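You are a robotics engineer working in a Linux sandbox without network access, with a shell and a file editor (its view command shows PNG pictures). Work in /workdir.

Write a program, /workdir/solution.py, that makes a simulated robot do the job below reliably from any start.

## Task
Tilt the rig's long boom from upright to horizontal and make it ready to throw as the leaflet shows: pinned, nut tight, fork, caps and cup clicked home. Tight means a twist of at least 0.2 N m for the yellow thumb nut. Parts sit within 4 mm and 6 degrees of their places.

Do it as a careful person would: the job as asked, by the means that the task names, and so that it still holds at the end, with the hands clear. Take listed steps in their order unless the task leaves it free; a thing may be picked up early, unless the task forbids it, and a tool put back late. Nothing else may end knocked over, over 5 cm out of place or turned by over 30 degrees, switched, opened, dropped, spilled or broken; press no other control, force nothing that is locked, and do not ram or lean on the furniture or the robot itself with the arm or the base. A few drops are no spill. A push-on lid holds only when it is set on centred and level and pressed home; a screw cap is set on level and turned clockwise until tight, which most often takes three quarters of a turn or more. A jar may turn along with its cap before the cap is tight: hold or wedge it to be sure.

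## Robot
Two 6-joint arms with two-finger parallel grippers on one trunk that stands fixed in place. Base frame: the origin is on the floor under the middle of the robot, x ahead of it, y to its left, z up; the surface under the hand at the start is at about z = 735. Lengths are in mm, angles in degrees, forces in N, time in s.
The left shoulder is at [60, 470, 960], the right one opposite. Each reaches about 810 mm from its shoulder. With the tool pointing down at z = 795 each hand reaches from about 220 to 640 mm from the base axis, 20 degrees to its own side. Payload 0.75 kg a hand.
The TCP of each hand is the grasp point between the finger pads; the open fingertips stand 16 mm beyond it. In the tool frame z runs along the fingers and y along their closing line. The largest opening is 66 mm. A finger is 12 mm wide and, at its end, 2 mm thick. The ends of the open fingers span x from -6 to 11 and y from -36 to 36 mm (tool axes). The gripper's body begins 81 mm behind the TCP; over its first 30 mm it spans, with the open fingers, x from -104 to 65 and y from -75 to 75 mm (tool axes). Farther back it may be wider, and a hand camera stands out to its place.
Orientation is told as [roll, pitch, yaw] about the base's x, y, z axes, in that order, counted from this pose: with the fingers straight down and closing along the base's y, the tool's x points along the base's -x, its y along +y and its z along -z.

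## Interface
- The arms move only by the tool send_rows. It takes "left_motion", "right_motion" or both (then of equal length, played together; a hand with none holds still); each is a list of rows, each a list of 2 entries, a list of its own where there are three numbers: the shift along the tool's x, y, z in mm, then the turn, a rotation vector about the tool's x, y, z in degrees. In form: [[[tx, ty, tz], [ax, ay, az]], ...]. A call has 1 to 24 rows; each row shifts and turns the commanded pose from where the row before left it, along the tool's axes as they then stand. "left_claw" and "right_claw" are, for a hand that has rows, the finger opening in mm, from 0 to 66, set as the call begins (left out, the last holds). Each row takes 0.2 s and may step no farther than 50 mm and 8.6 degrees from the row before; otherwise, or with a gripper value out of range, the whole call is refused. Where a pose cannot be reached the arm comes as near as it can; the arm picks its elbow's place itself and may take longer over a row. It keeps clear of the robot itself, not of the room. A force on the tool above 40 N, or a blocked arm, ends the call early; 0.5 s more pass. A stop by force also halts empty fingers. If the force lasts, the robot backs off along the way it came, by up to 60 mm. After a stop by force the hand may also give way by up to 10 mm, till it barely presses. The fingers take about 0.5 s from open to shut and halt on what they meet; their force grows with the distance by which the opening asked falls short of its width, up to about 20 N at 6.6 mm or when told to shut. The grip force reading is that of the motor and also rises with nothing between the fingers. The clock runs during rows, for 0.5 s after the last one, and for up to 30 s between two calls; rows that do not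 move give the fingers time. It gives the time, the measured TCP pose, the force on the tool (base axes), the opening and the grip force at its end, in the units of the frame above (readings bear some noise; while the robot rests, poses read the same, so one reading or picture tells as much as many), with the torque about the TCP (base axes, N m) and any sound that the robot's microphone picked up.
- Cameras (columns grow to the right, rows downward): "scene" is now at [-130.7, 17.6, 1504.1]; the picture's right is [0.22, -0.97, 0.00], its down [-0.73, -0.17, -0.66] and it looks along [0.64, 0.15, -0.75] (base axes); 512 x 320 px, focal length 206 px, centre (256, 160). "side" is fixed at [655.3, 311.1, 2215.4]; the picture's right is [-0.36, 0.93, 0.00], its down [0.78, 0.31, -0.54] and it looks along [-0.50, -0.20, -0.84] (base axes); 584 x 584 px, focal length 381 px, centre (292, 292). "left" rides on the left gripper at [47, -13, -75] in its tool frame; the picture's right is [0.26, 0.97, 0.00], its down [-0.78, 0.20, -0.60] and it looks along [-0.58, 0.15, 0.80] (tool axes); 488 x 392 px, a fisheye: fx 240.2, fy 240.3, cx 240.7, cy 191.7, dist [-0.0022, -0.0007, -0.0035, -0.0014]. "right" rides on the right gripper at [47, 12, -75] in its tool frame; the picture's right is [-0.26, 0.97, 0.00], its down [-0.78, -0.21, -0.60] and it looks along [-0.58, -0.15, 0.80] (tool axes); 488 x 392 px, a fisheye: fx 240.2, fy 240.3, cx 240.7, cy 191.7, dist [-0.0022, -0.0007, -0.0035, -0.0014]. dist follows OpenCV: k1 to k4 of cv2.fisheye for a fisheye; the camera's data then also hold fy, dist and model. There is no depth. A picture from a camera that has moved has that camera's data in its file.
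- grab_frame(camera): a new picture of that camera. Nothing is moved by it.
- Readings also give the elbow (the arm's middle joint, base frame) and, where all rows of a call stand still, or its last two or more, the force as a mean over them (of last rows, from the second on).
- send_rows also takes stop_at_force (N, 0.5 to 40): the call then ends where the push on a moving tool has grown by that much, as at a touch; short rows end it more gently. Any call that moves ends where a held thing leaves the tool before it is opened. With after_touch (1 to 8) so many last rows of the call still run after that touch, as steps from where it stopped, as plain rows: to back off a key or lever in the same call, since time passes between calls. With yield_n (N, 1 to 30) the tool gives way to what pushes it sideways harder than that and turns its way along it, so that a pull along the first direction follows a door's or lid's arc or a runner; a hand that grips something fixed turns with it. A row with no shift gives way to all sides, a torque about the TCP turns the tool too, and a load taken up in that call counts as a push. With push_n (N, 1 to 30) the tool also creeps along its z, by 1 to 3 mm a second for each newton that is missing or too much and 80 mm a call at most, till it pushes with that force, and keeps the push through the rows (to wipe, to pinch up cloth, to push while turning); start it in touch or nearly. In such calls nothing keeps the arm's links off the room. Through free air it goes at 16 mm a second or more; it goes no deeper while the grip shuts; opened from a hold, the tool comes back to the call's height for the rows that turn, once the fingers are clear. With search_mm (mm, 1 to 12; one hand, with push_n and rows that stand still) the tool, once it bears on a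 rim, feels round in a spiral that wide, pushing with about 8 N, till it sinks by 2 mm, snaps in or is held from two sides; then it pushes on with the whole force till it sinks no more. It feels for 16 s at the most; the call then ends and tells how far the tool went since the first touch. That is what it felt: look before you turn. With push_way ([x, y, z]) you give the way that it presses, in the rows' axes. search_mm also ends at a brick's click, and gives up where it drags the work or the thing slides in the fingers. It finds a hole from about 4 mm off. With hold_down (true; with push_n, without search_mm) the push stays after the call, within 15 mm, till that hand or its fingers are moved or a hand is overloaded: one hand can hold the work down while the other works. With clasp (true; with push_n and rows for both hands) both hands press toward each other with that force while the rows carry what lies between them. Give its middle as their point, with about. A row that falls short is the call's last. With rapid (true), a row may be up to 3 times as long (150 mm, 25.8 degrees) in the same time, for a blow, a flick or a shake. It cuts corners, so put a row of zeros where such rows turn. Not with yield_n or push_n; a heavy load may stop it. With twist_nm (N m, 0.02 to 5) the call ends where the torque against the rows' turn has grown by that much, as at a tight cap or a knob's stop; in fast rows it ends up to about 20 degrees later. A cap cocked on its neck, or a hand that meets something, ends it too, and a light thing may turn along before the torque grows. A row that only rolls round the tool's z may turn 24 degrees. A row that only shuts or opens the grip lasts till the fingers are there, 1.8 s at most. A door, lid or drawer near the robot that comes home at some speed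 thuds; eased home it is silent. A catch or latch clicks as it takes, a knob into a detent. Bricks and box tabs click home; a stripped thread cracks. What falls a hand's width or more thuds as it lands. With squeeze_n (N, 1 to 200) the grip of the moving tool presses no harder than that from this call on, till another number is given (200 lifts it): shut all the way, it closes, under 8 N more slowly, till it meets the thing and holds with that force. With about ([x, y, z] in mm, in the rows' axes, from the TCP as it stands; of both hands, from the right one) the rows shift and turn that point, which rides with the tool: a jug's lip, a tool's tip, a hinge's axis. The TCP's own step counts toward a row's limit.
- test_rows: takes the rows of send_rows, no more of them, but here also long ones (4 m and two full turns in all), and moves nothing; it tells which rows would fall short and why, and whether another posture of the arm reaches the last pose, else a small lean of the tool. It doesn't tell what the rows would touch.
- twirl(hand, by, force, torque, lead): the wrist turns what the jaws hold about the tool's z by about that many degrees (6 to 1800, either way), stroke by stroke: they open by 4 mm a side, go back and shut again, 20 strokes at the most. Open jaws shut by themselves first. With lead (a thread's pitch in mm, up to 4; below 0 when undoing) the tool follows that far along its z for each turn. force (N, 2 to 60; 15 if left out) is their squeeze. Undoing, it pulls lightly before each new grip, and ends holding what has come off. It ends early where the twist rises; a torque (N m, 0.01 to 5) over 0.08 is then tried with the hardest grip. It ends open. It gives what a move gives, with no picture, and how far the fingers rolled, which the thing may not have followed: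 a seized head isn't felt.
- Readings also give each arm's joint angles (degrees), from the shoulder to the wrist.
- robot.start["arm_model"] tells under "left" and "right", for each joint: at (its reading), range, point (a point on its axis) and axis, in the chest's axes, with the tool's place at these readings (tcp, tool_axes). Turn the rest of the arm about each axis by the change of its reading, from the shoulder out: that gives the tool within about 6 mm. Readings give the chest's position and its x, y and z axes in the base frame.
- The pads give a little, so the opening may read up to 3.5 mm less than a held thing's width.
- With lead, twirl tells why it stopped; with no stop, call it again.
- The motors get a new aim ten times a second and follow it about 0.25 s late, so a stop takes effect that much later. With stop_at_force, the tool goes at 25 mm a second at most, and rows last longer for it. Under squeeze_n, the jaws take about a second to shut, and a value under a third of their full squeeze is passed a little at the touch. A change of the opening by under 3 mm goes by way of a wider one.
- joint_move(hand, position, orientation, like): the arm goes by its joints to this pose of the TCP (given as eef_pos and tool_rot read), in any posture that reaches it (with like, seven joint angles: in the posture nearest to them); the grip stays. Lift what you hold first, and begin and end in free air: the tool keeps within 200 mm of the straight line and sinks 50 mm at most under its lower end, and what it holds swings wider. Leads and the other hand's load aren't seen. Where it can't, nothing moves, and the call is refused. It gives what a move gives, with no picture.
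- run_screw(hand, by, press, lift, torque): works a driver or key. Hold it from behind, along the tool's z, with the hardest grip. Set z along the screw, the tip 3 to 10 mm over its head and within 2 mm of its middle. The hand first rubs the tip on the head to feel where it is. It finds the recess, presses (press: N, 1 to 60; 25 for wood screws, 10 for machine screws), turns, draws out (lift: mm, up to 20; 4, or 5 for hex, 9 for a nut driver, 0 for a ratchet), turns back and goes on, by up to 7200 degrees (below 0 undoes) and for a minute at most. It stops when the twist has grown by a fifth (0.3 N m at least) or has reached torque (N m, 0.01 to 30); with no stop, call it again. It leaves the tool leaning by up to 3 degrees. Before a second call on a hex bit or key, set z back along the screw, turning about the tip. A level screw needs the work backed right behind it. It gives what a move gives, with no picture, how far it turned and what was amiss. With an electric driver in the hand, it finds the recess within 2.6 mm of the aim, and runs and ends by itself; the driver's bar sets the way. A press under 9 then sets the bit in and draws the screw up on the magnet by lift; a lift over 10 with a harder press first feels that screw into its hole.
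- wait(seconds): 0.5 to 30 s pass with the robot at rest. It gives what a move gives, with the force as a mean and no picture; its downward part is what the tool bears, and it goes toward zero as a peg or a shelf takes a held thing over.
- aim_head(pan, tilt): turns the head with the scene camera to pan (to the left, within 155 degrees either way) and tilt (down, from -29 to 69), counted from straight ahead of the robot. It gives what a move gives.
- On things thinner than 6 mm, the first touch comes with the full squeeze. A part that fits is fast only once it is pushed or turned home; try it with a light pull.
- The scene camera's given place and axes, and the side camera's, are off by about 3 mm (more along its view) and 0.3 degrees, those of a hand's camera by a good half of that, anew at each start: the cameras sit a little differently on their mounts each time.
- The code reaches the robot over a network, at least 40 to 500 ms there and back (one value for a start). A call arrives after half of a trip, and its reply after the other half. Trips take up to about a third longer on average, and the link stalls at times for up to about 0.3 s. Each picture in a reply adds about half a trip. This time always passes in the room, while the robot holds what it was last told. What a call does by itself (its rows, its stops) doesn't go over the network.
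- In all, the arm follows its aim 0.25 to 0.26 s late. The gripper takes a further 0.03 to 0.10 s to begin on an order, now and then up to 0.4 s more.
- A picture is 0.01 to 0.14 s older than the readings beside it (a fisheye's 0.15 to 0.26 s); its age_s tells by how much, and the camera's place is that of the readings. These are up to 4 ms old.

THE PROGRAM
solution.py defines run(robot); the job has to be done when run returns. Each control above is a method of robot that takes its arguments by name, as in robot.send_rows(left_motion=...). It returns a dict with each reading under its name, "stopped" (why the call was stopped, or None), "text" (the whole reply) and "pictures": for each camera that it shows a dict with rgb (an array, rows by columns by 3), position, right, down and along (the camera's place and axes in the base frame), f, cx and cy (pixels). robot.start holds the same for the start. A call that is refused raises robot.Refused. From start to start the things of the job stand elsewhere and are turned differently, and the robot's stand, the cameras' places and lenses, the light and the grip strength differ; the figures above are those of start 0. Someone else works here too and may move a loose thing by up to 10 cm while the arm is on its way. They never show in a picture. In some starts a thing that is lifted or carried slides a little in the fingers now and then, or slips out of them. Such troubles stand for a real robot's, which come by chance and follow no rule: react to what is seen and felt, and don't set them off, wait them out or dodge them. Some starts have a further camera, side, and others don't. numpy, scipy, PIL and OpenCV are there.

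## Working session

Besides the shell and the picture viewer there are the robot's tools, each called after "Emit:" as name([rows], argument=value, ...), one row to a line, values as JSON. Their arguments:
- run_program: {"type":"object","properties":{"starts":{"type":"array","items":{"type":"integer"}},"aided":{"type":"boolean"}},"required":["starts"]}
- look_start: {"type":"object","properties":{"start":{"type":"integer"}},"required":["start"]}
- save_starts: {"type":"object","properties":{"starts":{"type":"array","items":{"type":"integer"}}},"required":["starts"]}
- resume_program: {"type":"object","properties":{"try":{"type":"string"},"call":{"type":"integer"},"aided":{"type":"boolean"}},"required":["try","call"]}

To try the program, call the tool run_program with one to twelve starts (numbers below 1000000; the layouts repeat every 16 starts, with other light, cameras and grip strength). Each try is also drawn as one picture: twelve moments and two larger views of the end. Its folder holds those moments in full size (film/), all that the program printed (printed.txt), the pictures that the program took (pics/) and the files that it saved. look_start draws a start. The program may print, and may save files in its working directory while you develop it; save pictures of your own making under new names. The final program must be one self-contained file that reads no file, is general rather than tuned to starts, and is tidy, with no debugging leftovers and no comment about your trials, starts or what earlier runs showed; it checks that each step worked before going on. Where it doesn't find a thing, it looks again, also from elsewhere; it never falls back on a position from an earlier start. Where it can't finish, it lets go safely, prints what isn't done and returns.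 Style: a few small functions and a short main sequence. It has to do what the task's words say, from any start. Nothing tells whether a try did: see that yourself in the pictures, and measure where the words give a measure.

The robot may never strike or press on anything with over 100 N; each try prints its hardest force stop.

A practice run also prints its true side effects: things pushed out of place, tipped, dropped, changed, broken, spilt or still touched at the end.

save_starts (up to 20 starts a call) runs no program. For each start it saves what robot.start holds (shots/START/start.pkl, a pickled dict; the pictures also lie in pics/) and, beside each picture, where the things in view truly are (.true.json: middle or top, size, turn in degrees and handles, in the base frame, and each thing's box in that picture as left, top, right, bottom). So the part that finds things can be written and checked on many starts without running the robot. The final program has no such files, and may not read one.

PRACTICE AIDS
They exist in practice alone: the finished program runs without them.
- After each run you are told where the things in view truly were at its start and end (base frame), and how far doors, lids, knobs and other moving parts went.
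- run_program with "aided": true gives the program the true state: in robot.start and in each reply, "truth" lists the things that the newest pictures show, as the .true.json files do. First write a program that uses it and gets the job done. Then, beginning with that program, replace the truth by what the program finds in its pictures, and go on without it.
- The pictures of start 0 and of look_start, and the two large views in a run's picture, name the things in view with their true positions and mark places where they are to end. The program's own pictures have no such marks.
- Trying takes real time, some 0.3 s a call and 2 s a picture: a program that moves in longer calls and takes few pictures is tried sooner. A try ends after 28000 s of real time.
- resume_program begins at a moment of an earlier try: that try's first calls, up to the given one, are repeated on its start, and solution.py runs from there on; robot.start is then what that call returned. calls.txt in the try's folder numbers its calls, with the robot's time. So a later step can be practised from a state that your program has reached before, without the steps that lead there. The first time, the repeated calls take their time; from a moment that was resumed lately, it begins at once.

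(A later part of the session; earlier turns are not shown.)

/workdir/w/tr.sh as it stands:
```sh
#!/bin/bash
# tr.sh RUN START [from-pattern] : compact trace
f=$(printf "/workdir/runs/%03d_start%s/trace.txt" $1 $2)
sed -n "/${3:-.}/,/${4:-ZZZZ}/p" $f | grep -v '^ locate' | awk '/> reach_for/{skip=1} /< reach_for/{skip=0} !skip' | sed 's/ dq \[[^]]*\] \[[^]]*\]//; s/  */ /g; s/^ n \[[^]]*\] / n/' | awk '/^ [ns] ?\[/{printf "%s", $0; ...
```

View /tmp/m.png

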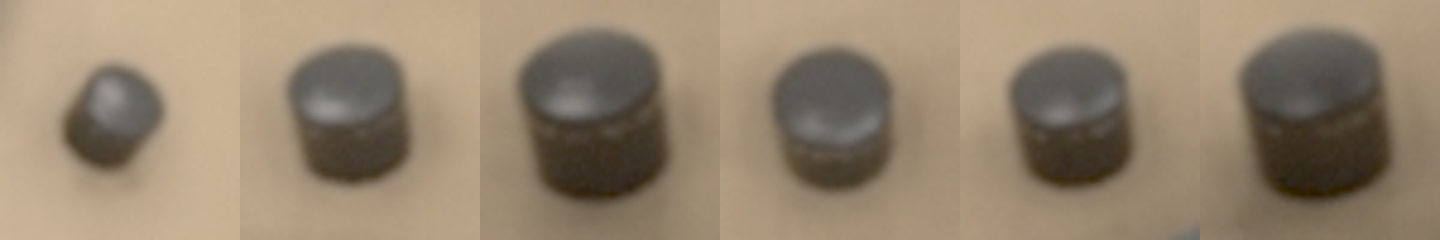

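```bash
cd /workdir/w; grep -n '#####\|TROUBLE\|STOP\|HEARD\|^pick' ../runs/029_start36/trace.txt | sed -n '/mount cap/,$p' | cut -c1-130 | head -50; W=300 ./tr.sh 29 36 '##### mount disc' '== end' | head -60
```

```text
289:##### mount cap
290:pick cap left [   9.    0.   16.   -0. -150.   -0.] [-64.  56.  63.  32.  51.  98.]
346:  HEARD left ['heard: snap'] None 13.7
357:##### mount cap
359:pick cap left [   9.    0.   16.   -0. -150.   -0.] [-38.  34. 112. -40.  51. -38.]
410:  HEARD left ['heard: snap'] None 14.2
421:##### mount cup
422:pick cup right [   6.    0.   16.   -0. -150.   -0.] [ 60.  54.  69.  19.  31. 141.]
428:  TROUBLE the cup is not where it was
431:##### mount cup
435:pick cup right [   6.    0.   16.   -0. -150.   -0.] [ 59.  56.  66.  26.  36. 127.]
440:  TROUBLE the cup is not where it was
443:##### mount cup
447:pick cup right [   6.    0.   16.   -0. -150.   -0.] [ 61.  54.  70.  14.  28. 151.]
511:  HEARD right ['heard: snap'] None 44.6
525:##### mount disc
526:pick disc left [   7.    0.   17.   -0. -165.   -0.] [-19.  36. 102. -10.  55. -14.]
577:  STOP left send_rows [-27.  36.  78. -20.  72. -64.] [-5.3, 2.2, 0.2] [-0.09, -0.2, 0.06] stopped in row 2 (left hand): it sa
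587:  TROUBLE the disc is not on the rig
590:##### mount disc
603:pick disc left [   7.    0.   17.   -0. -165.   -0.] [-29.  24. 128. -18.  40. -23.]
608:  TROUBLE the disc is not where it was
611:##### mount disc
615:pick disc left [   7.    0.   17.   -0. -165.   -0.] [-30.  25. 127. -15.  41. -19.]
836:  STOP left send_rows [-26.  35.  76. -21.  74. -64.] [-6.0, 2.5, -1.5] [-0.1, -0.23, 0.06] stopped in row 2 (left hand): it s
939:  STOP left send_rows [-26.  34.  78. -22.  73. -63.] [-5.7, 2.6, -0.8] [-0.16, -0.23, 0.08] stopped in row 2 (left hand): it 
943:  TROUBLE the disc does not go in
946:##### mount disc
970:pick disc left [   7.    0.   17.   -0. -165.   -0.] [-56.  52.  67. -21.  58. -88.]
978:  TROUBLE there is no room round the disc
981:##### mount disc
982:pick disc left [   7.    0.   17.   -0. -165.   -0.] [-56.  51.  70. -21.  54. -96.]
1260:  STOP left send_rows [-26.  35.  75. -21.  75. -64.] [-6.5, 3.7, -1.6] [-0.15, -0.21, 0.09] stopped in row 2 (left hand): it
1339:  TROUBLE the disc does not go in
1342:##### mount disc
1368:pick disc left [   7.    0.   17.   -0. -165.   -0.] [-38.  28. 119.  21.  37.  64.]
1515:  STOP left send_rows [-28.  35.  75. -18.  76. -66.] [-6.6, 3.6, -0.5] [-0.18, -0.17, 0.07] stopped in row 2 (left hand): it
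1550:  STOP left send_rows [-27.  34.  77. -19.  73. -66.] [-6.2, 2.4, -0.8] [-0.03, -0.17, 0.04] stopped in row 2 (left hand): it
1659:  STOP left send_rows [-26.  36.  75. -22.  76. -63.] [-6.1, 2.9, -1.1] [-0.11, -0.2, 0.08] stopped in row 2 (left hand): it 
1691:  STOP left send_rows [-26.  36.  75. -22.  75. -63.] [-6.4, 2.2, -0.9] [-0.06, -0.16, 0.04] stopped in row 2 (left hand): it
1695:  TROUBLE the disc does not go in
1698:##### stand_back
##### mount disc
pick disc left [ 7. 0. 17. -0. -165. -0.] [-19. 36. 102. -10. 55. -14.]
< reach_for None 21s
 mv [-0. 0. 30.] miss [-3.3 -0.2 -2.6] F [-2.3, 0.2, -7.1] o 48.3
 mv [ 49.4 -124.9 144.6] miss [-1.2 1. 0. ] F [-11.1, 5.4, -4.1] o 48.3
look left 3.7s [-27. 31. 72. -18. 81. -68.] 
 feel 51 [ 0.7 0.2 -0.7 1.3 0.5 0.3] 27/3990 28/3918 
 mv [-1.3 1.1 1.5] miss [-0.2 0.3 0.7] F [-10.1, 6.1, -4.0] o 48.3
 mv [ -0.1 0.3 -11.3] miss [2.1 1.7 1. ] F [3.0, -0.9, 2.2] o 48.3
look left 3.9s [-28. 32. 72. -18. 81. -68.] 
 feel 52 [-0.1 0.1 0.4 -0. -1.2 -0. ] 28/4132 28/4135 
 mv [ 2. 1.7 14.6] miss [ 0.2 1. -1.3] F [0.4, -1.5, -6.3] o 48.3
 mv [ 0.2 1. -13.3] miss [ 0.1 0.1 -0.3] F [1.3, -0.9, 0.5] o 48.3
look left 3.7s [-27. 32. 73. -19. 81. -67.] 
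 feel 53 [-0. 0.1 0.3 0.1 -1.1 -0.2] 26/3861 26/3859 
 glide 49.7 [ 0.2 0.2 -58.1] rot [ 0.1 -0.3 0.3]
 n[ -0.4 0.3 -53.5] 3 n[ -0.3 -0. -51.7] 4 n[ -0.1 -0.3 -50. ] 1 n[ -0.5 0.3 -48.6] 2 n[ -0.2 0.5 -46.2] 1 n[ -0.1 0.4 -45.2] 0
 glide -> True
 glide 0.8 [ 0. 0.1 -45.2] rot [ 0.5 -0.4 0.4]
 n[ -1.2 0.3 -43.1] 4 n[ -1.1 0.2 -39. ] 4 n[ -0.1 0.6 -34.6] 3 n[ 0. 0.3 -31.9] 6 n[ -0.3 -0.3 -30.4] 15
 glide -> False
 STOP left send_rows [-27. 36. 78. -20. 72. -64.] [-5.3, 2.2, 0.2] [-0.09, -0.2, 0.06] stopped in row 2 (left hand): it sank and bears again, or is held from two sides; the commanded pose is now the measured one
 seek [-0.3 -0.1 2.2] 6s [-5.3, 2.2, 0.2] the left tool went since the first touch: [0.3, -0.5, -32.7] stopped in row 2 (left hand): it sank and bears again, or is held from two sides; the commanded pose is now th
< lead_in True 29s
 relax [ 0.1 -0.2 0.7] [3.8, -2.0, -3.3] o 48.3
 mv [ 8.9 9. 43.2] miss [ -1.7 -0.2 -10.5] F [-0.8, -1.0, -5.0] o 60.3
look left 54 3.1s [-25. 32. 73. -19. 79. -65.] 
 refit disc [ 0.3 -0.3 -0.8 -0.6 -0. 0. ] 0.29 0.95 8
 TROUBLE the disc is not on the rig
!!! Mishap: the disc is not on the rig.
== end False t 816 call 415 tilt -0.1
##### mount disc
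 mv [-119.2 -35.3 -40.1] miss [-4. 2.7 -9.6] F [7.2, -5.7, -0.8] o 66.2
look left 55 3.6s [-45. 14. 107. -3. 48. -54.] dis 0.20:1 nut* 0.63:1 bal 0.95:1
 mv [120.2 121.6 28.6] miss [ 0.6 -0.6 1. ] F [-8.8, 2.7, -0.9] o 66.2
look left 56 3.5s [-23. 19. 94. -3. 60. -12.] dis 0.20:1 nut 0.63:1 bal 0.95:1
 mv [-190.9 -199.7 -11.1] miss [-1.1 -0.2 0.3] F [2.2, -1.3, 3.6] o 66.2
look left 57 3.8s [-60. 17. 99. 3. 56. -47.] dis* 0.15:9 dis* 0.55:1 nut* 0.46:1 bal 0.95:1
 mv [-11.9 154.8 -61.2] miss [-0.7 0.4 0.8] F [4.0, -6.5, -2.2] o 66.2
look left 58 3.3s [-48. 4. 133. 3. 35. -26.] dis* 0.66:1 dis* 0.41:1 nut* 0.60:1 bal 0.95:1
pick disc left [ 7. 0. 17. -0. -165. -0.] [-29. 24. 128. -18. 40. -23.]
< reach_for None 16s
 mv [-0. -0. 30.] miss [-0.9 1. -0.6] F [-1.2, 0.5, -8.1] o 49.2
 mv [ 174.4 -105. 146.6] miss [-0.8 2.2 -0. ] F [-9.9, 4.2, -3.0] o 49.2
look left 3.7s [-27. 31. 72. -18. 81. -68.] 
 feel 63 [-0.8 0.1 1. -0.2 -1.4 -0.2] 29/4131 31/4129 
 mv [-1.6 2.1 3.3] miss [ 0.2 2.7 -2. ] F [1.7, -0.8, -5.7] o 49.2
 mv [ 0.2 2.6 -13.9] miss [0.7 0.9 0.7] F [2.2, -1.3, 2.0] o 49.2
look left 4.5s [-27. 31. 74. -20. 79. -66.] 
 feel 64 [-0.4 0.1 0.5 0.3 -0.5 0.1] 26/4007 27/3986 
 glide 49.7 [ 1.2 0.8 -57.4] rot [-0.7 -1.1 -0.3]
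 n[ 1.1 -0. -52.8] 0 n[ -0.1 -0.1 -51.1] 1 n[ -0. -0.1 -49.8] 1 n[ -0.1 -0.1 -49.5] 2 n[ -0.4 -0.3 -47.3] 0 n[ -0.2 -0.5 -46.4] -0 n[ -0.5 -0.1 -44.9] -0
 glide -> True
 glide 0.8 [ -0. -0. -44.9] rot [-0. -1.3 -0.2]
 n[ -0.4 0.9 -43.7] 5 n[ 0. 1.2 -40.8] 6 n[ 0.1 1.1 -35.8] 5 n[ 0.1 1.1 -31.7] 5 n[ 0. 1.3 -28.6] 5 n[ 0.1 1. -24.3] 6 n[ 0.1 1.2 -21.2] 6 n[ -0. 0.9 -16.7] 5 n[ -0.1 0.8 -12.2] 6 n[ -0.2 0.5 -10.5] 8
 glide -> False
 seek [ 0.6 -0.9 -9.3] 17s [-13.1, -0.3, 6.4] the left tool went since the first touch: [-0.9, 1.8, -1.2]
< lead_in False 71s
 mv [-0. 0.1 55. ] miss [-7.1 -8.3 1.3] F [-0.6, -0.4, -6.9] o 49.2
look left 3.5s [-25. 31. 74. -20. 79. -67.] 
```

```bash
cd /workdir; ls; ls runs | tail -12; wc -l w/src/*.py; cat solution.py | head -40
```

```text
pics
runs
shots
solution.py
start0
w
027_start23
027_start30
028_start19
028_start20
028_start22
028_start32
028_start34
028_start46
029_start24
029_start36
029_start38
029_start48
   236 w/src/a_geom.py
   188 w/src/b_models.py
   278 w/src/c_vision.py
   323 w/src/d_arm.py
   148 w/src/e_world.py
   293 w/src/f_see.py
   117 w/src/g_plan.py
   521 w/src/h_work.py
  2104 total
import sys; sys.path[:0]=['/workdir/w','/workdir/w/src']
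from hook import *
import h_work as S
standard(S)
def run(robot):
    robot=Log(robot)
    try: S.run(robot)
    finally: robot.save(); say('cpu %.0f'%time.process_time())
```

```bash
cd /workdir; cat w/src/h_work.py
```

```text
from g_plan import *


# ---------------------------------------------------------------- handling a part

SLIDES = np.array(list(itertools.product(np.arange(-18, 19, 1.5), [0], np.arange(-18, 19, 1.5), [0], range(-24, 25, 4), [0])))


def nearest(poses, T):
    """That of the poses which is turned least from T."""
    return poses[np.einsum("nij,ij->n", poses[:, :3, :3], T[:3, :3]).argmax()]


def around(world, T, reach=90):
    """The loose parts near a pose."""
    return [part for part in world.loose() if part.pose is not None and np.linalg.norm(part.middle() - T[:3, 3]) < part.shape.size + reach]


def reach_for(world, arm, part, hold, tool, spare=20):
    """Bring the open fingers round a part, looking on the way."""
    opening = min(part.holds[1][hold] + spare, 66)
    go(world, arm, arm.angles(tool @ shift(z=-50)), opening)
    for back in (22, 8):
        if part not in look(world, arm, around(world, tool), part) and not part.fixed:
            part.lose()
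            raise Trouble(f"the {part.name} is not where it was")
        before, tool = tool, nearest(part.pose @ part.twins @ part.holds[0][hold], tool)
        if np.linalg.norm(untwist(inv(before) @ tool) / [8, 8, 8, 15, 15, 15]) > 1:
            raise Trouble(f"the {part.name} has moved")
        path = arm.line(tool @ shift(z=-back))
        if world.room(arm, arm.angles(tool), opening, [part], table=False) < -0.5:
            raise Trouble(f"there is no room round the {part.name}")
        arm.move(path)
    arm.glide(tool, PADS[:3, 3], tool[:3, 2], [(0, 1.2, 3)])


def grip(arm, part, width):
    """Shut the fingers on a part."""
    arm.send([arm.command] * 5, claw=0)
    if not width - 5 < arm.opening < width + 3:
        let_go(arm, width + 12 - arm.opening)
        raise Trouble(f"the {part.name} is not between the fingers")


def let_go(arm, spare=12, back=45):
    """Open the fingers and draw them back."""
    arm.load = 0.0
    arm.relax()
    if arm.held:
        arm.held.pose, arm.held = arm.tool() @ arm.in_hand, None
    arm.send([arm.command] * 4, claw=np.clip(arm.opening + spare, 0, 66))
    arm.withdraw(-back * arm.tool()[:3, 2])


def square(part, in_hand, hold):
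    """The part's pose in the hand once the pads have centred it and lie flat on it."""
    twin = nearest(np.linalg.inv(part.twins @ part.holds[0][hold]), in_hand)
    x = untwist(inv(PADS) @ in_hand @ inv(twin) @ PADS)
    return PADS @ twist(x * [1, 0, 1, 0, 1, 0]) @ inv(PADS) @ twin


def slides(view, shape, T, pads):
    """Slides along the pads, best first, that lay a shape at pose T on the picture's edges. Both poses are in the camera's frame."""
    trace = Trace(view, shape, T, reach=0)
    if trace.weight.sum() < 1:
        return []
    points, way = few([trace], [inv(pads) @ T], 120)
    slid = points @ np.swapaxes(spin(1, SLIDES[:, 4]), 1, 2) + SLIDES[:, None, :3]
    scores = agreement(view, edge_maps(view, 2), slid @ pads[:3, :3].T + pads[:3, 3], way) * (1 - np.linalg.norm(SLIDES, axis=1) / 80)
    return SLIDES[peaks(scores, SLIDES / [5, 1, 5, 1, 12, 1], 7)]


def feel(arm):
    """Find in the last picture how the held part sits between the fingers, where it may have slid."""
    view, back, shape = copy.copy(arm.view), inv(arm.lens()), arm.held.shape
    view.fingers = view.fingers[:1]
    view.__dict__.pop("free", None)
    slid = lambda x, start: PADS @ twist(x) @ inv(PADS) @ start

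    def fitted(start, spreads, reaches):
        T = slid(fit([(view, shape, lambda x: back @ slid(x, start), lambda x: [])], spreads, reaches=reaches)[0], start)
        covered = view.outline(shape, view.pose @ back @ T) & view.free
        return judge(view, shape, view.pose @ back @ T, [])[2], np.sum(view.tint(shape.colour)[covered] - 0.5), T

    firm = fitted(arm.gripped, (1.2, 0.5, 1.2, 1.5, 2, 1.5), (8, 5, 3, 2))
    starts = [arm.in_hand] + [slid(x, arm.gripped) for x in slides(view, shape, back @ arm.gripped, back @ PADS)]
    others = [fitted(start, (4, 0.5, 4, 1.5, 8, 1.5), (10, 6, 3, 2)) for start in starts]
    likelier = [one for one in others if one[0] > 1.25 * firm[0] + 3 and one[1] > firm[1]]
    arm.in_hand = max(likelier, key=lambda one: one[0] + one[1] / 30, default=firm)[2]
    arm.aimed()
    return firm, others


def refit(world, arm, part, T, spreads):
    """The pose near T that a part on the rig has in the last picture, how well that bears it out, and the edges it explains."""
    view, back = arm.view, inv(arm.view.pose)
    blockers = world.blockers(view.pose, carry(T, part.shape.middle), part.shape.size, [part])
    x = fit([(view, part.shape, lambda x: back @ T @ twist(x), lambda x: blockers)], spreads, reaches=(8, 5, 3, 2))[0]
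    return (T @ twist(x), *judge(view, part.shape, T @ twist(x), blockers))


def pick(world, arm, part, hold, tool):
    reach_for(world, arm, part, hold, tool)
    grip(arm, part, part.holds[1][hold])
    arm.in_hand = arm.gripped = square(part, inv(arm.tool()) @ part.pose, hold)
    arm.held, arm.hold, arm.load, arm.stops = part, hold, part.mass, 0
    arm.move(arm.line(moved(arm.tool(), Z * 30)))


def aim(arm, T, tool):
    """The pose of the tool, near this one, that gives the held part the pose T."""
    return nearest(T @ arm.held.twins @ inv(arm.in_hand), tool)


def set_down(world, arm, T, tool):
    """Lay the held part on the table at this pose."""
    part = arm.held
    go(world, arm, arm.angles(moved(aim(arm, T, tool), Z * 30)))
    look(world, arm, around(world, T))
    feel(arm)
    tool = aim(arm, T, tool)
    arm.move(arm.line(moved(tool, Z * 22)))
    arm.move(arm.line(moved(tool, Z * 8)))
    arm.glide(tool, PADS[:3, 3], -Z, [(-2, 3, 3)])
    let_go(arm)
    part.pose = T
    if part not in look(world, arm, [part], part):
        part.lose()


def put_aside(world, arm):
    """Set the held part down on a handy spot."""
    part, plans = arm.held, []
    for T in itertools.islice(bare_spots(world, part, [arm]), 300):
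        site = Site(world, arm, part, T, spare=12)
        cost = common_hold(part, [site], extra=np.where(np.arange(len(site.costs)) == arm.hold, 0, np.inf))[1]
        if cost < np.inf:
            plans.append((cost, site))
        if len(plans) == 8:
            break
    if not plans:
        raise Trouble(f"there is no place for the {part.name}")
    site = min(plans, key=lambda plan: plan[0])[1]
    set_down(world, arm, site.pose, site.tool(arm.hold))


def pass_on(world, part, plan):
    _, hold, start, goal = plan
    pick(world, start.arm, part, hold, start.tool(hold))
    set_down(world, start.arm, goal.pose, goal.tool(hold))


def find(world, part):
    survey(world, [part], part.last)
    if part.pose is not None:
        survey(world, [part], merit=0.45, looks=2)
    if part.pose is None:
        raise Trouble(f"the {part.name} is not to be seen")


def fetch(world, part):
    """Take a part in a hold that serves at its seat, by way of the table where need be. Returns the arm and the tool's pose there."""
    for moves in range(4):
        find(world, part)
        seats = seat_sites(world, part)
        cost, hold, start, goal = direct(part, part.pose, seats)
        plan = relay(world, part, seats) if cost > 2.5 + moves else (np.inf,)
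        if hold is not None and cost < plan[0] + 1:
            pick(world, start.arm, part, hold, start.tool(hold))
            return start.arm, goal.tool(hold)
        if plan[0] < np.inf:
            pass_on(world, part, plan)
        else:
            make_room(world, part)
    raise Trouble(f"there is no way to hold the {part.name}")


def make_room(world, part):
    """Move away the loose part that is most in this one's way. Where only the rig is, make do with a crooked hold."""
    def cost_without(others):
        without = copy.copy(world)
        without.things = [thing for thing in world.things if thing not in others]
        return min(common_hold(part, [Site(without, arm, part, part.pose)])[1] for arm in world.arms)

    def rank(other):
        return min(cost_without([other]), 20) + (np.linalg.norm(other.middle() - part.middle()) - other.shape.size) / 30

    others = [other for other in around(world, part.pose, 200) if other is not part]
    for other in sorted(others, key=rank) if cost_without(others) < np.inf else ():
        plan = relay(world, other, seat_sites(world.foreseen(other), other), [part])
        if plan[0] < np.inf:
            return pass_on(world, other, plan)
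    if part.holds[2].max() >= ASKEW:
        raise Trouble(f"the {part.name} is out of reach")
    part.allow_askew()


# ---------------------------------------------------------------- fitting a part to the rig

def sight_boom(world, arm):
    """Find in the last picture whether the boom is tilted as far as believed, and if not, how far."""
    back = inv(arm.view.pose)

    def explained(tilt):
        local = back @ world.boom_at(tilt)
        trace = Trace(arm.view, world.boom.shape, local, [(thing.shape, back @ thing.pose, 0) for thing in (world.rig, world.parts[0])], 2)
        return (trace.share(local) - 0.3) * trace.weight.sum()

    tilt = max(np.arange(0, 60, 0.5), key=explained)
    if abs(tilt - world.tilt) > 1.5 and explained(tilt) > max(explained(world.tilt), 0) + 8:
        world.set_boom(tilt)


def sight_extension(world, arm):
    """Find in the last picture how the extension lies within its play on the boom."""
    extension = world.parts[2]
    seat = world.seat(extension)[0]
    seen = refit(world, arm, extension, seat, (0.7, 0.7, 1.5, 2, 1, 1.5))[0]
    level = seat @ turn(Z * untwist(inv(seat) @ seen)[5])
    extension.pose = moved(level, (carry(seen, PEG + 8 * Z) - carry(level, PEG + 8 * Z)) * [1, 1, 0])


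def line_up(world, arm, tool):
    """Hold the part just before its seat, true to the way in and with the joints set going that way. Returns the tool's pose at home."""
    part = arm.held
    for tried in range(4):
        look(world, arm)
        feel(arm)
        if part.name == "cup":
            sight_extension(world, arm)
        if part.name == "pin":
            sight_boom(world, arm)
            if world.tilt > 1.5:
                raise Trouble("the boom is not down")
        seat, way, length = world.seat(part)
        tool = aim(arm, seat, tool)
        if min(world.room(arm, arm.angles(moved(tool, -way * back)), arm.opening, [part], table=False) for back in (0, length + 22)) < -0.5:
            raise Trouble(f"the {part.name} has slid too far in the fingers")
        miss = arm.miss(tool, carry(arm.in_hand, part.nose))
        if tried and np.linalg.norm(untwist(inv(arm.tool()) @ tool)[3:]) < 1.3 + 0.3 * tried and np.linalg.norm(np.cross(miss, way)) < 2 + tried:
            break
        arm.move(arm.line(moved(tool, -way * (length + 22))))
        arm.move(arm.line(moved(tool, -way * (length + 10))))
    return tool


def lead_in(world, arm, tool):
    """Slide the lined-up part into its seat till it is home, or all but its click. Returns whether it got there."""
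    part, snaps, (_, way, length) = arm.held, arm.snaps, world.seat(arm.held)
    nose = carry(arm.in_hand, part.nose)
    if part.name == "ball":
        arm.glide(tool, nose, way, [(2.5, 1, 2)], 4)
        return arm.miss(tool, nose) @ way < 8
    if part.name == "cup":
        arm.glide(tool, nose, way, [(length + 1.5, 0.45, 3), (length - 1.5, 0.6, 1.5)], 6)
        if arm.snaps > snaps or (arm.miss(tool, nose) @ way < length + 1 and arm.press(way)):
            return True
        arm.relax()
        return arm.miss(tool, nose) @ way < length / 2
    if arm.glide(tool, nose, way, [(length + 1.5, 0.45, 3), (length - 3.5, 0.6, 1.5)]):
        miss, short = arm.miss(tool, nose), 2 if part.name in CLICKING else 0.8
        if arm.snaps > snaps or arm.glide(moved(tool, way * (miss @ way) - miss), nose, way, [(short, 3, 4)], 10 if part.name == "extension" else 7):
            return True
    if part.name in ("fork", "disc") and not arm.seek(way):
        return arm.snaps > snaps
    return arm.miss(tool, nose) @ way < (2.8 if part.name in ("fork", "pin", "extension", "disc") else 1.5)


def insert(world, arm, tool):
    """Bring the held part home in its seat. Where it meets the rim, draw back, look again and aim a little aside."""
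    part, snaps, pops, (_, way, length) = arm.held, arm.snaps, arm.pops, world.seat(arm.held)
    for tried in range(9):
        aside = between(Z, way)[:3, :3] @ spin(2, 137.5 * tried) @ X * 0.55 * np.sqrt(tried)
        tool = line_up(world, arm, tool)
        with contextlib.suppress(Trouble):
            if lead_in(world, arm, moved(tool, aside)):
                if part.name in ("fork", "cap") and arm.snaps == snaps:
                    arm.press(way)
                return
        if arm.snaps > snaps or arm.lost_hold():
            return
        arm.withdraw(-way * (length + 16 - arm.miss(tool, carry(arm.in_hand, part.nose)) @ way))
        arm.anchor()
        if arm.pops > pops or (part.name == "pin" and world.tilt > 0.9):
            break
    raise Trouble(f"the {part.name} does not go in")


def check(world, arm, part, least):
    """Look whether a part sits at its seat."""
    look(world, arm)
    _, quality, shown, _ = refit(world, arm, part, part.pose, (0.7, 0.7, 1, 2, 1, 1))
    if quality < least and shown > 0.3:
        part.lose()
        raise Trouble(f"the {part.name} is not on the rig")


def grip_on_rig(world, arm, part, width):
    try:
        grip(arm, part, width)
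    except Trouble:
        if part in world.parts:
            check(world, arm, part, 0.4)
        raise


@contextlib.contextmanager
def holding(world, part, arms, lift=0.0):
    """For a while, one of these arms has something on the rig between its fingers, which have room to go down by lift."""
    sites = [Site(world, arm, part, part.pose, -lift * Z, 16) for arm in arms]
    hold, _, site = min(((*common_hold(part, [site], 20, leanings(part)), site) for site in sites), key=lambda plan: plan[1])
    if hold is None:
        raise Trouble(f"the {part.name} on the rig is out of reach")
    reach_for(world, site.arm, part, hold, site.tool(hold), 16)
    grip_on_rig(world, site.arm, part, part.holds[1][hold])
    try:
        yield site.arm
    finally:
        let_go(site.arm, 16)


@contextlib.contextmanager
def staying(arm):
    """For a while, this arm stays where it is, and the other keeps clear of it."""
    arm.body.pose = arm.tool()
    try:
        yield
    finally:
        arm.body.pose = None


@contextlib.contextmanager
def clamped(world, arm):
    """For a while, the other arm clamps the inner cap to the boom: a push at the extension's far end would prise it off."""
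    helper, clamp = world.arms[arm.sign < 0], joint()
    clamp.pose = world.boom.pose @ shift(0, -148, 12)
    arm.body.pose = arm.tool()
    try:
        with holding(world, clamp, [helper]):
            arm.body.pose = None
            helper.relax()
            with staying(helper):
                yield
    finally:
        with staying(arm):
            park(world, helper)


def steadied(world, arm, part):
    return clamped(world, arm) if part.name == "cup" else contextlib.nullcontext()


# ---------------------------------------------------------------- the leaflet's steps

def mount(world, part):
    """Fetch a part and fit it. Its click, or else a look, tells that it is home."""
    arm, tool = fetch(world, part)
    snaps, (seat, way, length) = arm.snaps, world.seat(part)
    go(world, arm, arm.angles(moved(aim(arm, seat, tool), -way * (length + 20))))
    with steadied(world, arm, part):
        insert(world, arm, tool)
        lost = arm.lost_hold()
        arm.held, part.pose, part.fixed = None, world.seat(part)[0], True
        let_go(arm)
    if part.name in ("cap", "cup") or part is world.parts[8]:
        world.set_boom(PLAY[part.name == "disc"])
    if arm.snaps == snaps:
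        check(world, arm, part, 0.7 if lost else 0.4)
    elif part.name == "cap":
        look(world, arm)
        sight_extension(world, arm)


def pinch(world, cap):
    """Squeeze a cap onto its peg from above and below, so that nothing bends; the boom's play takes up the rest."""
    spot = joint()
    spot.pose = world.boom_at(np.mean(PLAY)) @ inv(world.boom.pose) @ cap.pose @ shift(z=-4)
    with holding(world, spot, world.arms) as arm:
        arm.call("wait", seconds=1)


def press_cup(world, cup):
    arm = seat_sites(world, cup)[0].arm
    park(world, arm)
    with clamped(world, arm), holding(world, cup, [arm], 5):
        arm.press(-Z)


def press_fork(world, fork):
    with holding(world, fork, world.arms, 3) as arm:
        arm.press(-Z)


def click_home(world):
    """Press the parts on the rig that should click, in turn, till no click is missing or each has had its turns."""
    fork, _, _, *caps, cup = world.parts[:6]
    for part in [*caps, cup, *caps, fork] * 2:
        if part.fixed and world.unsnapped() > 0:
            {"cap": pinch, "cup": press_cup, "fork": press_fork}[part.name](world, part)
    world.silent += max(world.unsnapped(), 0)


def lower_boom(world):
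    boom, plans = world.boom, []
    for arm in world.arms:
        sites = [Site(world, arm, boom, world.boom_at(tilt), 0 * Z) for tilt in np.linspace(world.tilt, 0, 4)]
        plans.append((*common_hold(boom, sites, 30), arm))
    hold, _, arm = min(plans, key=lambda plan: plan[1])
    if hold is None:
        raise Trouble("the boom is out of reach")
    reach_for(world, arm, boom, hold, boom.pose @ boom.holds[0][hold])
    grip(arm, boom, boom.holds[1][hold])
    held, tilts = inv(boom.pose) @ arm.tool(), np.linspace(world.tilt, 0, 21)
    with contextlib.suppress(Trouble):
        for stretch in np.split(tilts[1:], 4):
            arm.follow([arm.angles(world.boom_at(tilt) @ held) for tilt in stretch], 10)
        arm.glide(moved(world.boom_at(0) @ held, -3 * Z), PADS[:3, 3], -Z, [(0, 3, 2)])
    world.set_boom(min(tilts, key=lambda tilt: np.linalg.norm(arm.miss(world.boom_at(tilt) @ held, PADS[:3, 3]))))
    let_go(arm, 18)
    sight_boom(world, inspect(world, carry(world.rig.pose, world.rig.shape.points[::12] * [1, 1, 0] + 100 * Z), world.arms))


def astride(arm, nut):
    """The tool's pose for turning the nut: on its axis, clear of the discs, with the wrist wound right back."""
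    T = nut.pose @ shift(z=22.5) @ turn(X * 180)
    return arm.tool(np.r_[arm.angles(T)[:5], -150]) @ shift(x=-2)


def tighten(world):
    """Turn the nut down its thread, stroke by stroke, till in a fresh grip it resists with more than the twist asked for."""
    nut = world.parts[9]
    seat, way, _ = world.seat(nut)
    nut.pose = moved(seat, way * THREAD)
    arm = min(world.arms, key=lambda arm: strain(arm.angles(astride(arm, nut))))
    for _ in range(12):
        go(world, arm, arm.angles(moved(astride(arm, nut), -way * 27)), 42)
        look(world, arm)
        tool = astride(arm, nut)
        for back in (16, 7):
            arm.move(arm.line(moved(tool, -way * back)))
        arm.glide(tool, PADS[:3, 3], way, [(0, 1.2, 3)])
        grip_on_rig(world, arm, nut, 25)
        with contextlib.suppress(Trouble):
            arm.relax(3 * way)
            world.tight = arm.wring() > 0.26
            if not world.tight:
                arm.send(np.linspace(arm.command, np.r_[arm.command[:5], 150], 38), twist_nm=0.35)
                arm.glide(moved(arm.tool(), way * (arm.miss(tool, PADS[:3, 3]) @ way)), PADS[:3, 3], way, [(1.5, 3, 2)], 4)
        arm.adrift = True
        let_go(arm, 16, 25)
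        if world.tight:
            return
    raise Trouble("the nut does not get tight")


def bring_forward(world, part):
    """Move a part to the front if the lowered boom would put it out of reach."""
    find(world, part)
    later = world.foreseen(part)
    seats = seat_sites(later, part)
    cost = direct(part, part.pose, seats)[0]
    if cost > 3:
        now, cost = relay(world, part, seats), min(cost - 1, relay(later, part, seats)[0])
        if now[0] + 1 < cost:
            pass_on(world, part, now)
        elif cost == np.inf:
            make_room(world, part)
            raise Trouble(f"the {part.name} was hemmed in")


def unfinished(world):
    """What is still to do, in the leaflet's order: a name, the step and its arguments."""
    steps = [(not part.fixed, f"fit the {part.name}", mount, part) for part in world.parts]
    steps.insert(1, (world.tilt > 0.9 and not world.parts[1].fixed, "lower the boom", lower_boom))
    steps.insert(-1, (not world.tight, "tighten the nut", tighten))
    steps.insert(0, (world.unsnapped() > 0, "click every part home", click_home))
    return [tuple(step) for undone, *step in steps if undone]


def empty_hands(world):
    """Set down what a hand holds, or let go of it where it has slipped away or is stuck."""
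    for arm in world.arms:
        if arm.held and (arm.lost_hold() or arm.stops > 2):
            part = arm.held
            let_go(arm)
            part.lose()
        elif arm.held:
            put_aside(world, arm)


def attempt(world, step, *things):
    """Try a step, beginning with empty hands. Returns whether it went without a mishap."""
    try:
        empty_hands(world)
        step(world, *things)
    except (Trouble, ValueError, cv2.error) as trouble:
        print(f"Mishap: {trouble}.")
        return False
    return True


def stand_back(world):
    for arm in world.arms:
        park(world, arm)


def run(robot):
    try:
        world = begin(robot)
    except Trouble as trouble:
        print(f"Nothing is done: {trouble}.")
        return
    for part in world.parts[1:]:
        any(attempt(world, bring_forward, part) for _ in range(7))
    tries = collections.Counter()
    while (steps := unfinished(world)) and tries[steps[0]] < 6:
        tries[steps[0]] += 1
        attempt(world, *steps[0][1:])
    any(attempt(world, stand_back) for _ in range(3))
    left = [name for name, *_ in steps] + ["hear every part click home"] * (world.silent > 0)
    print("Not done: " + ", ".join(left) + "." if left else "The boom is ready to throw.")
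```

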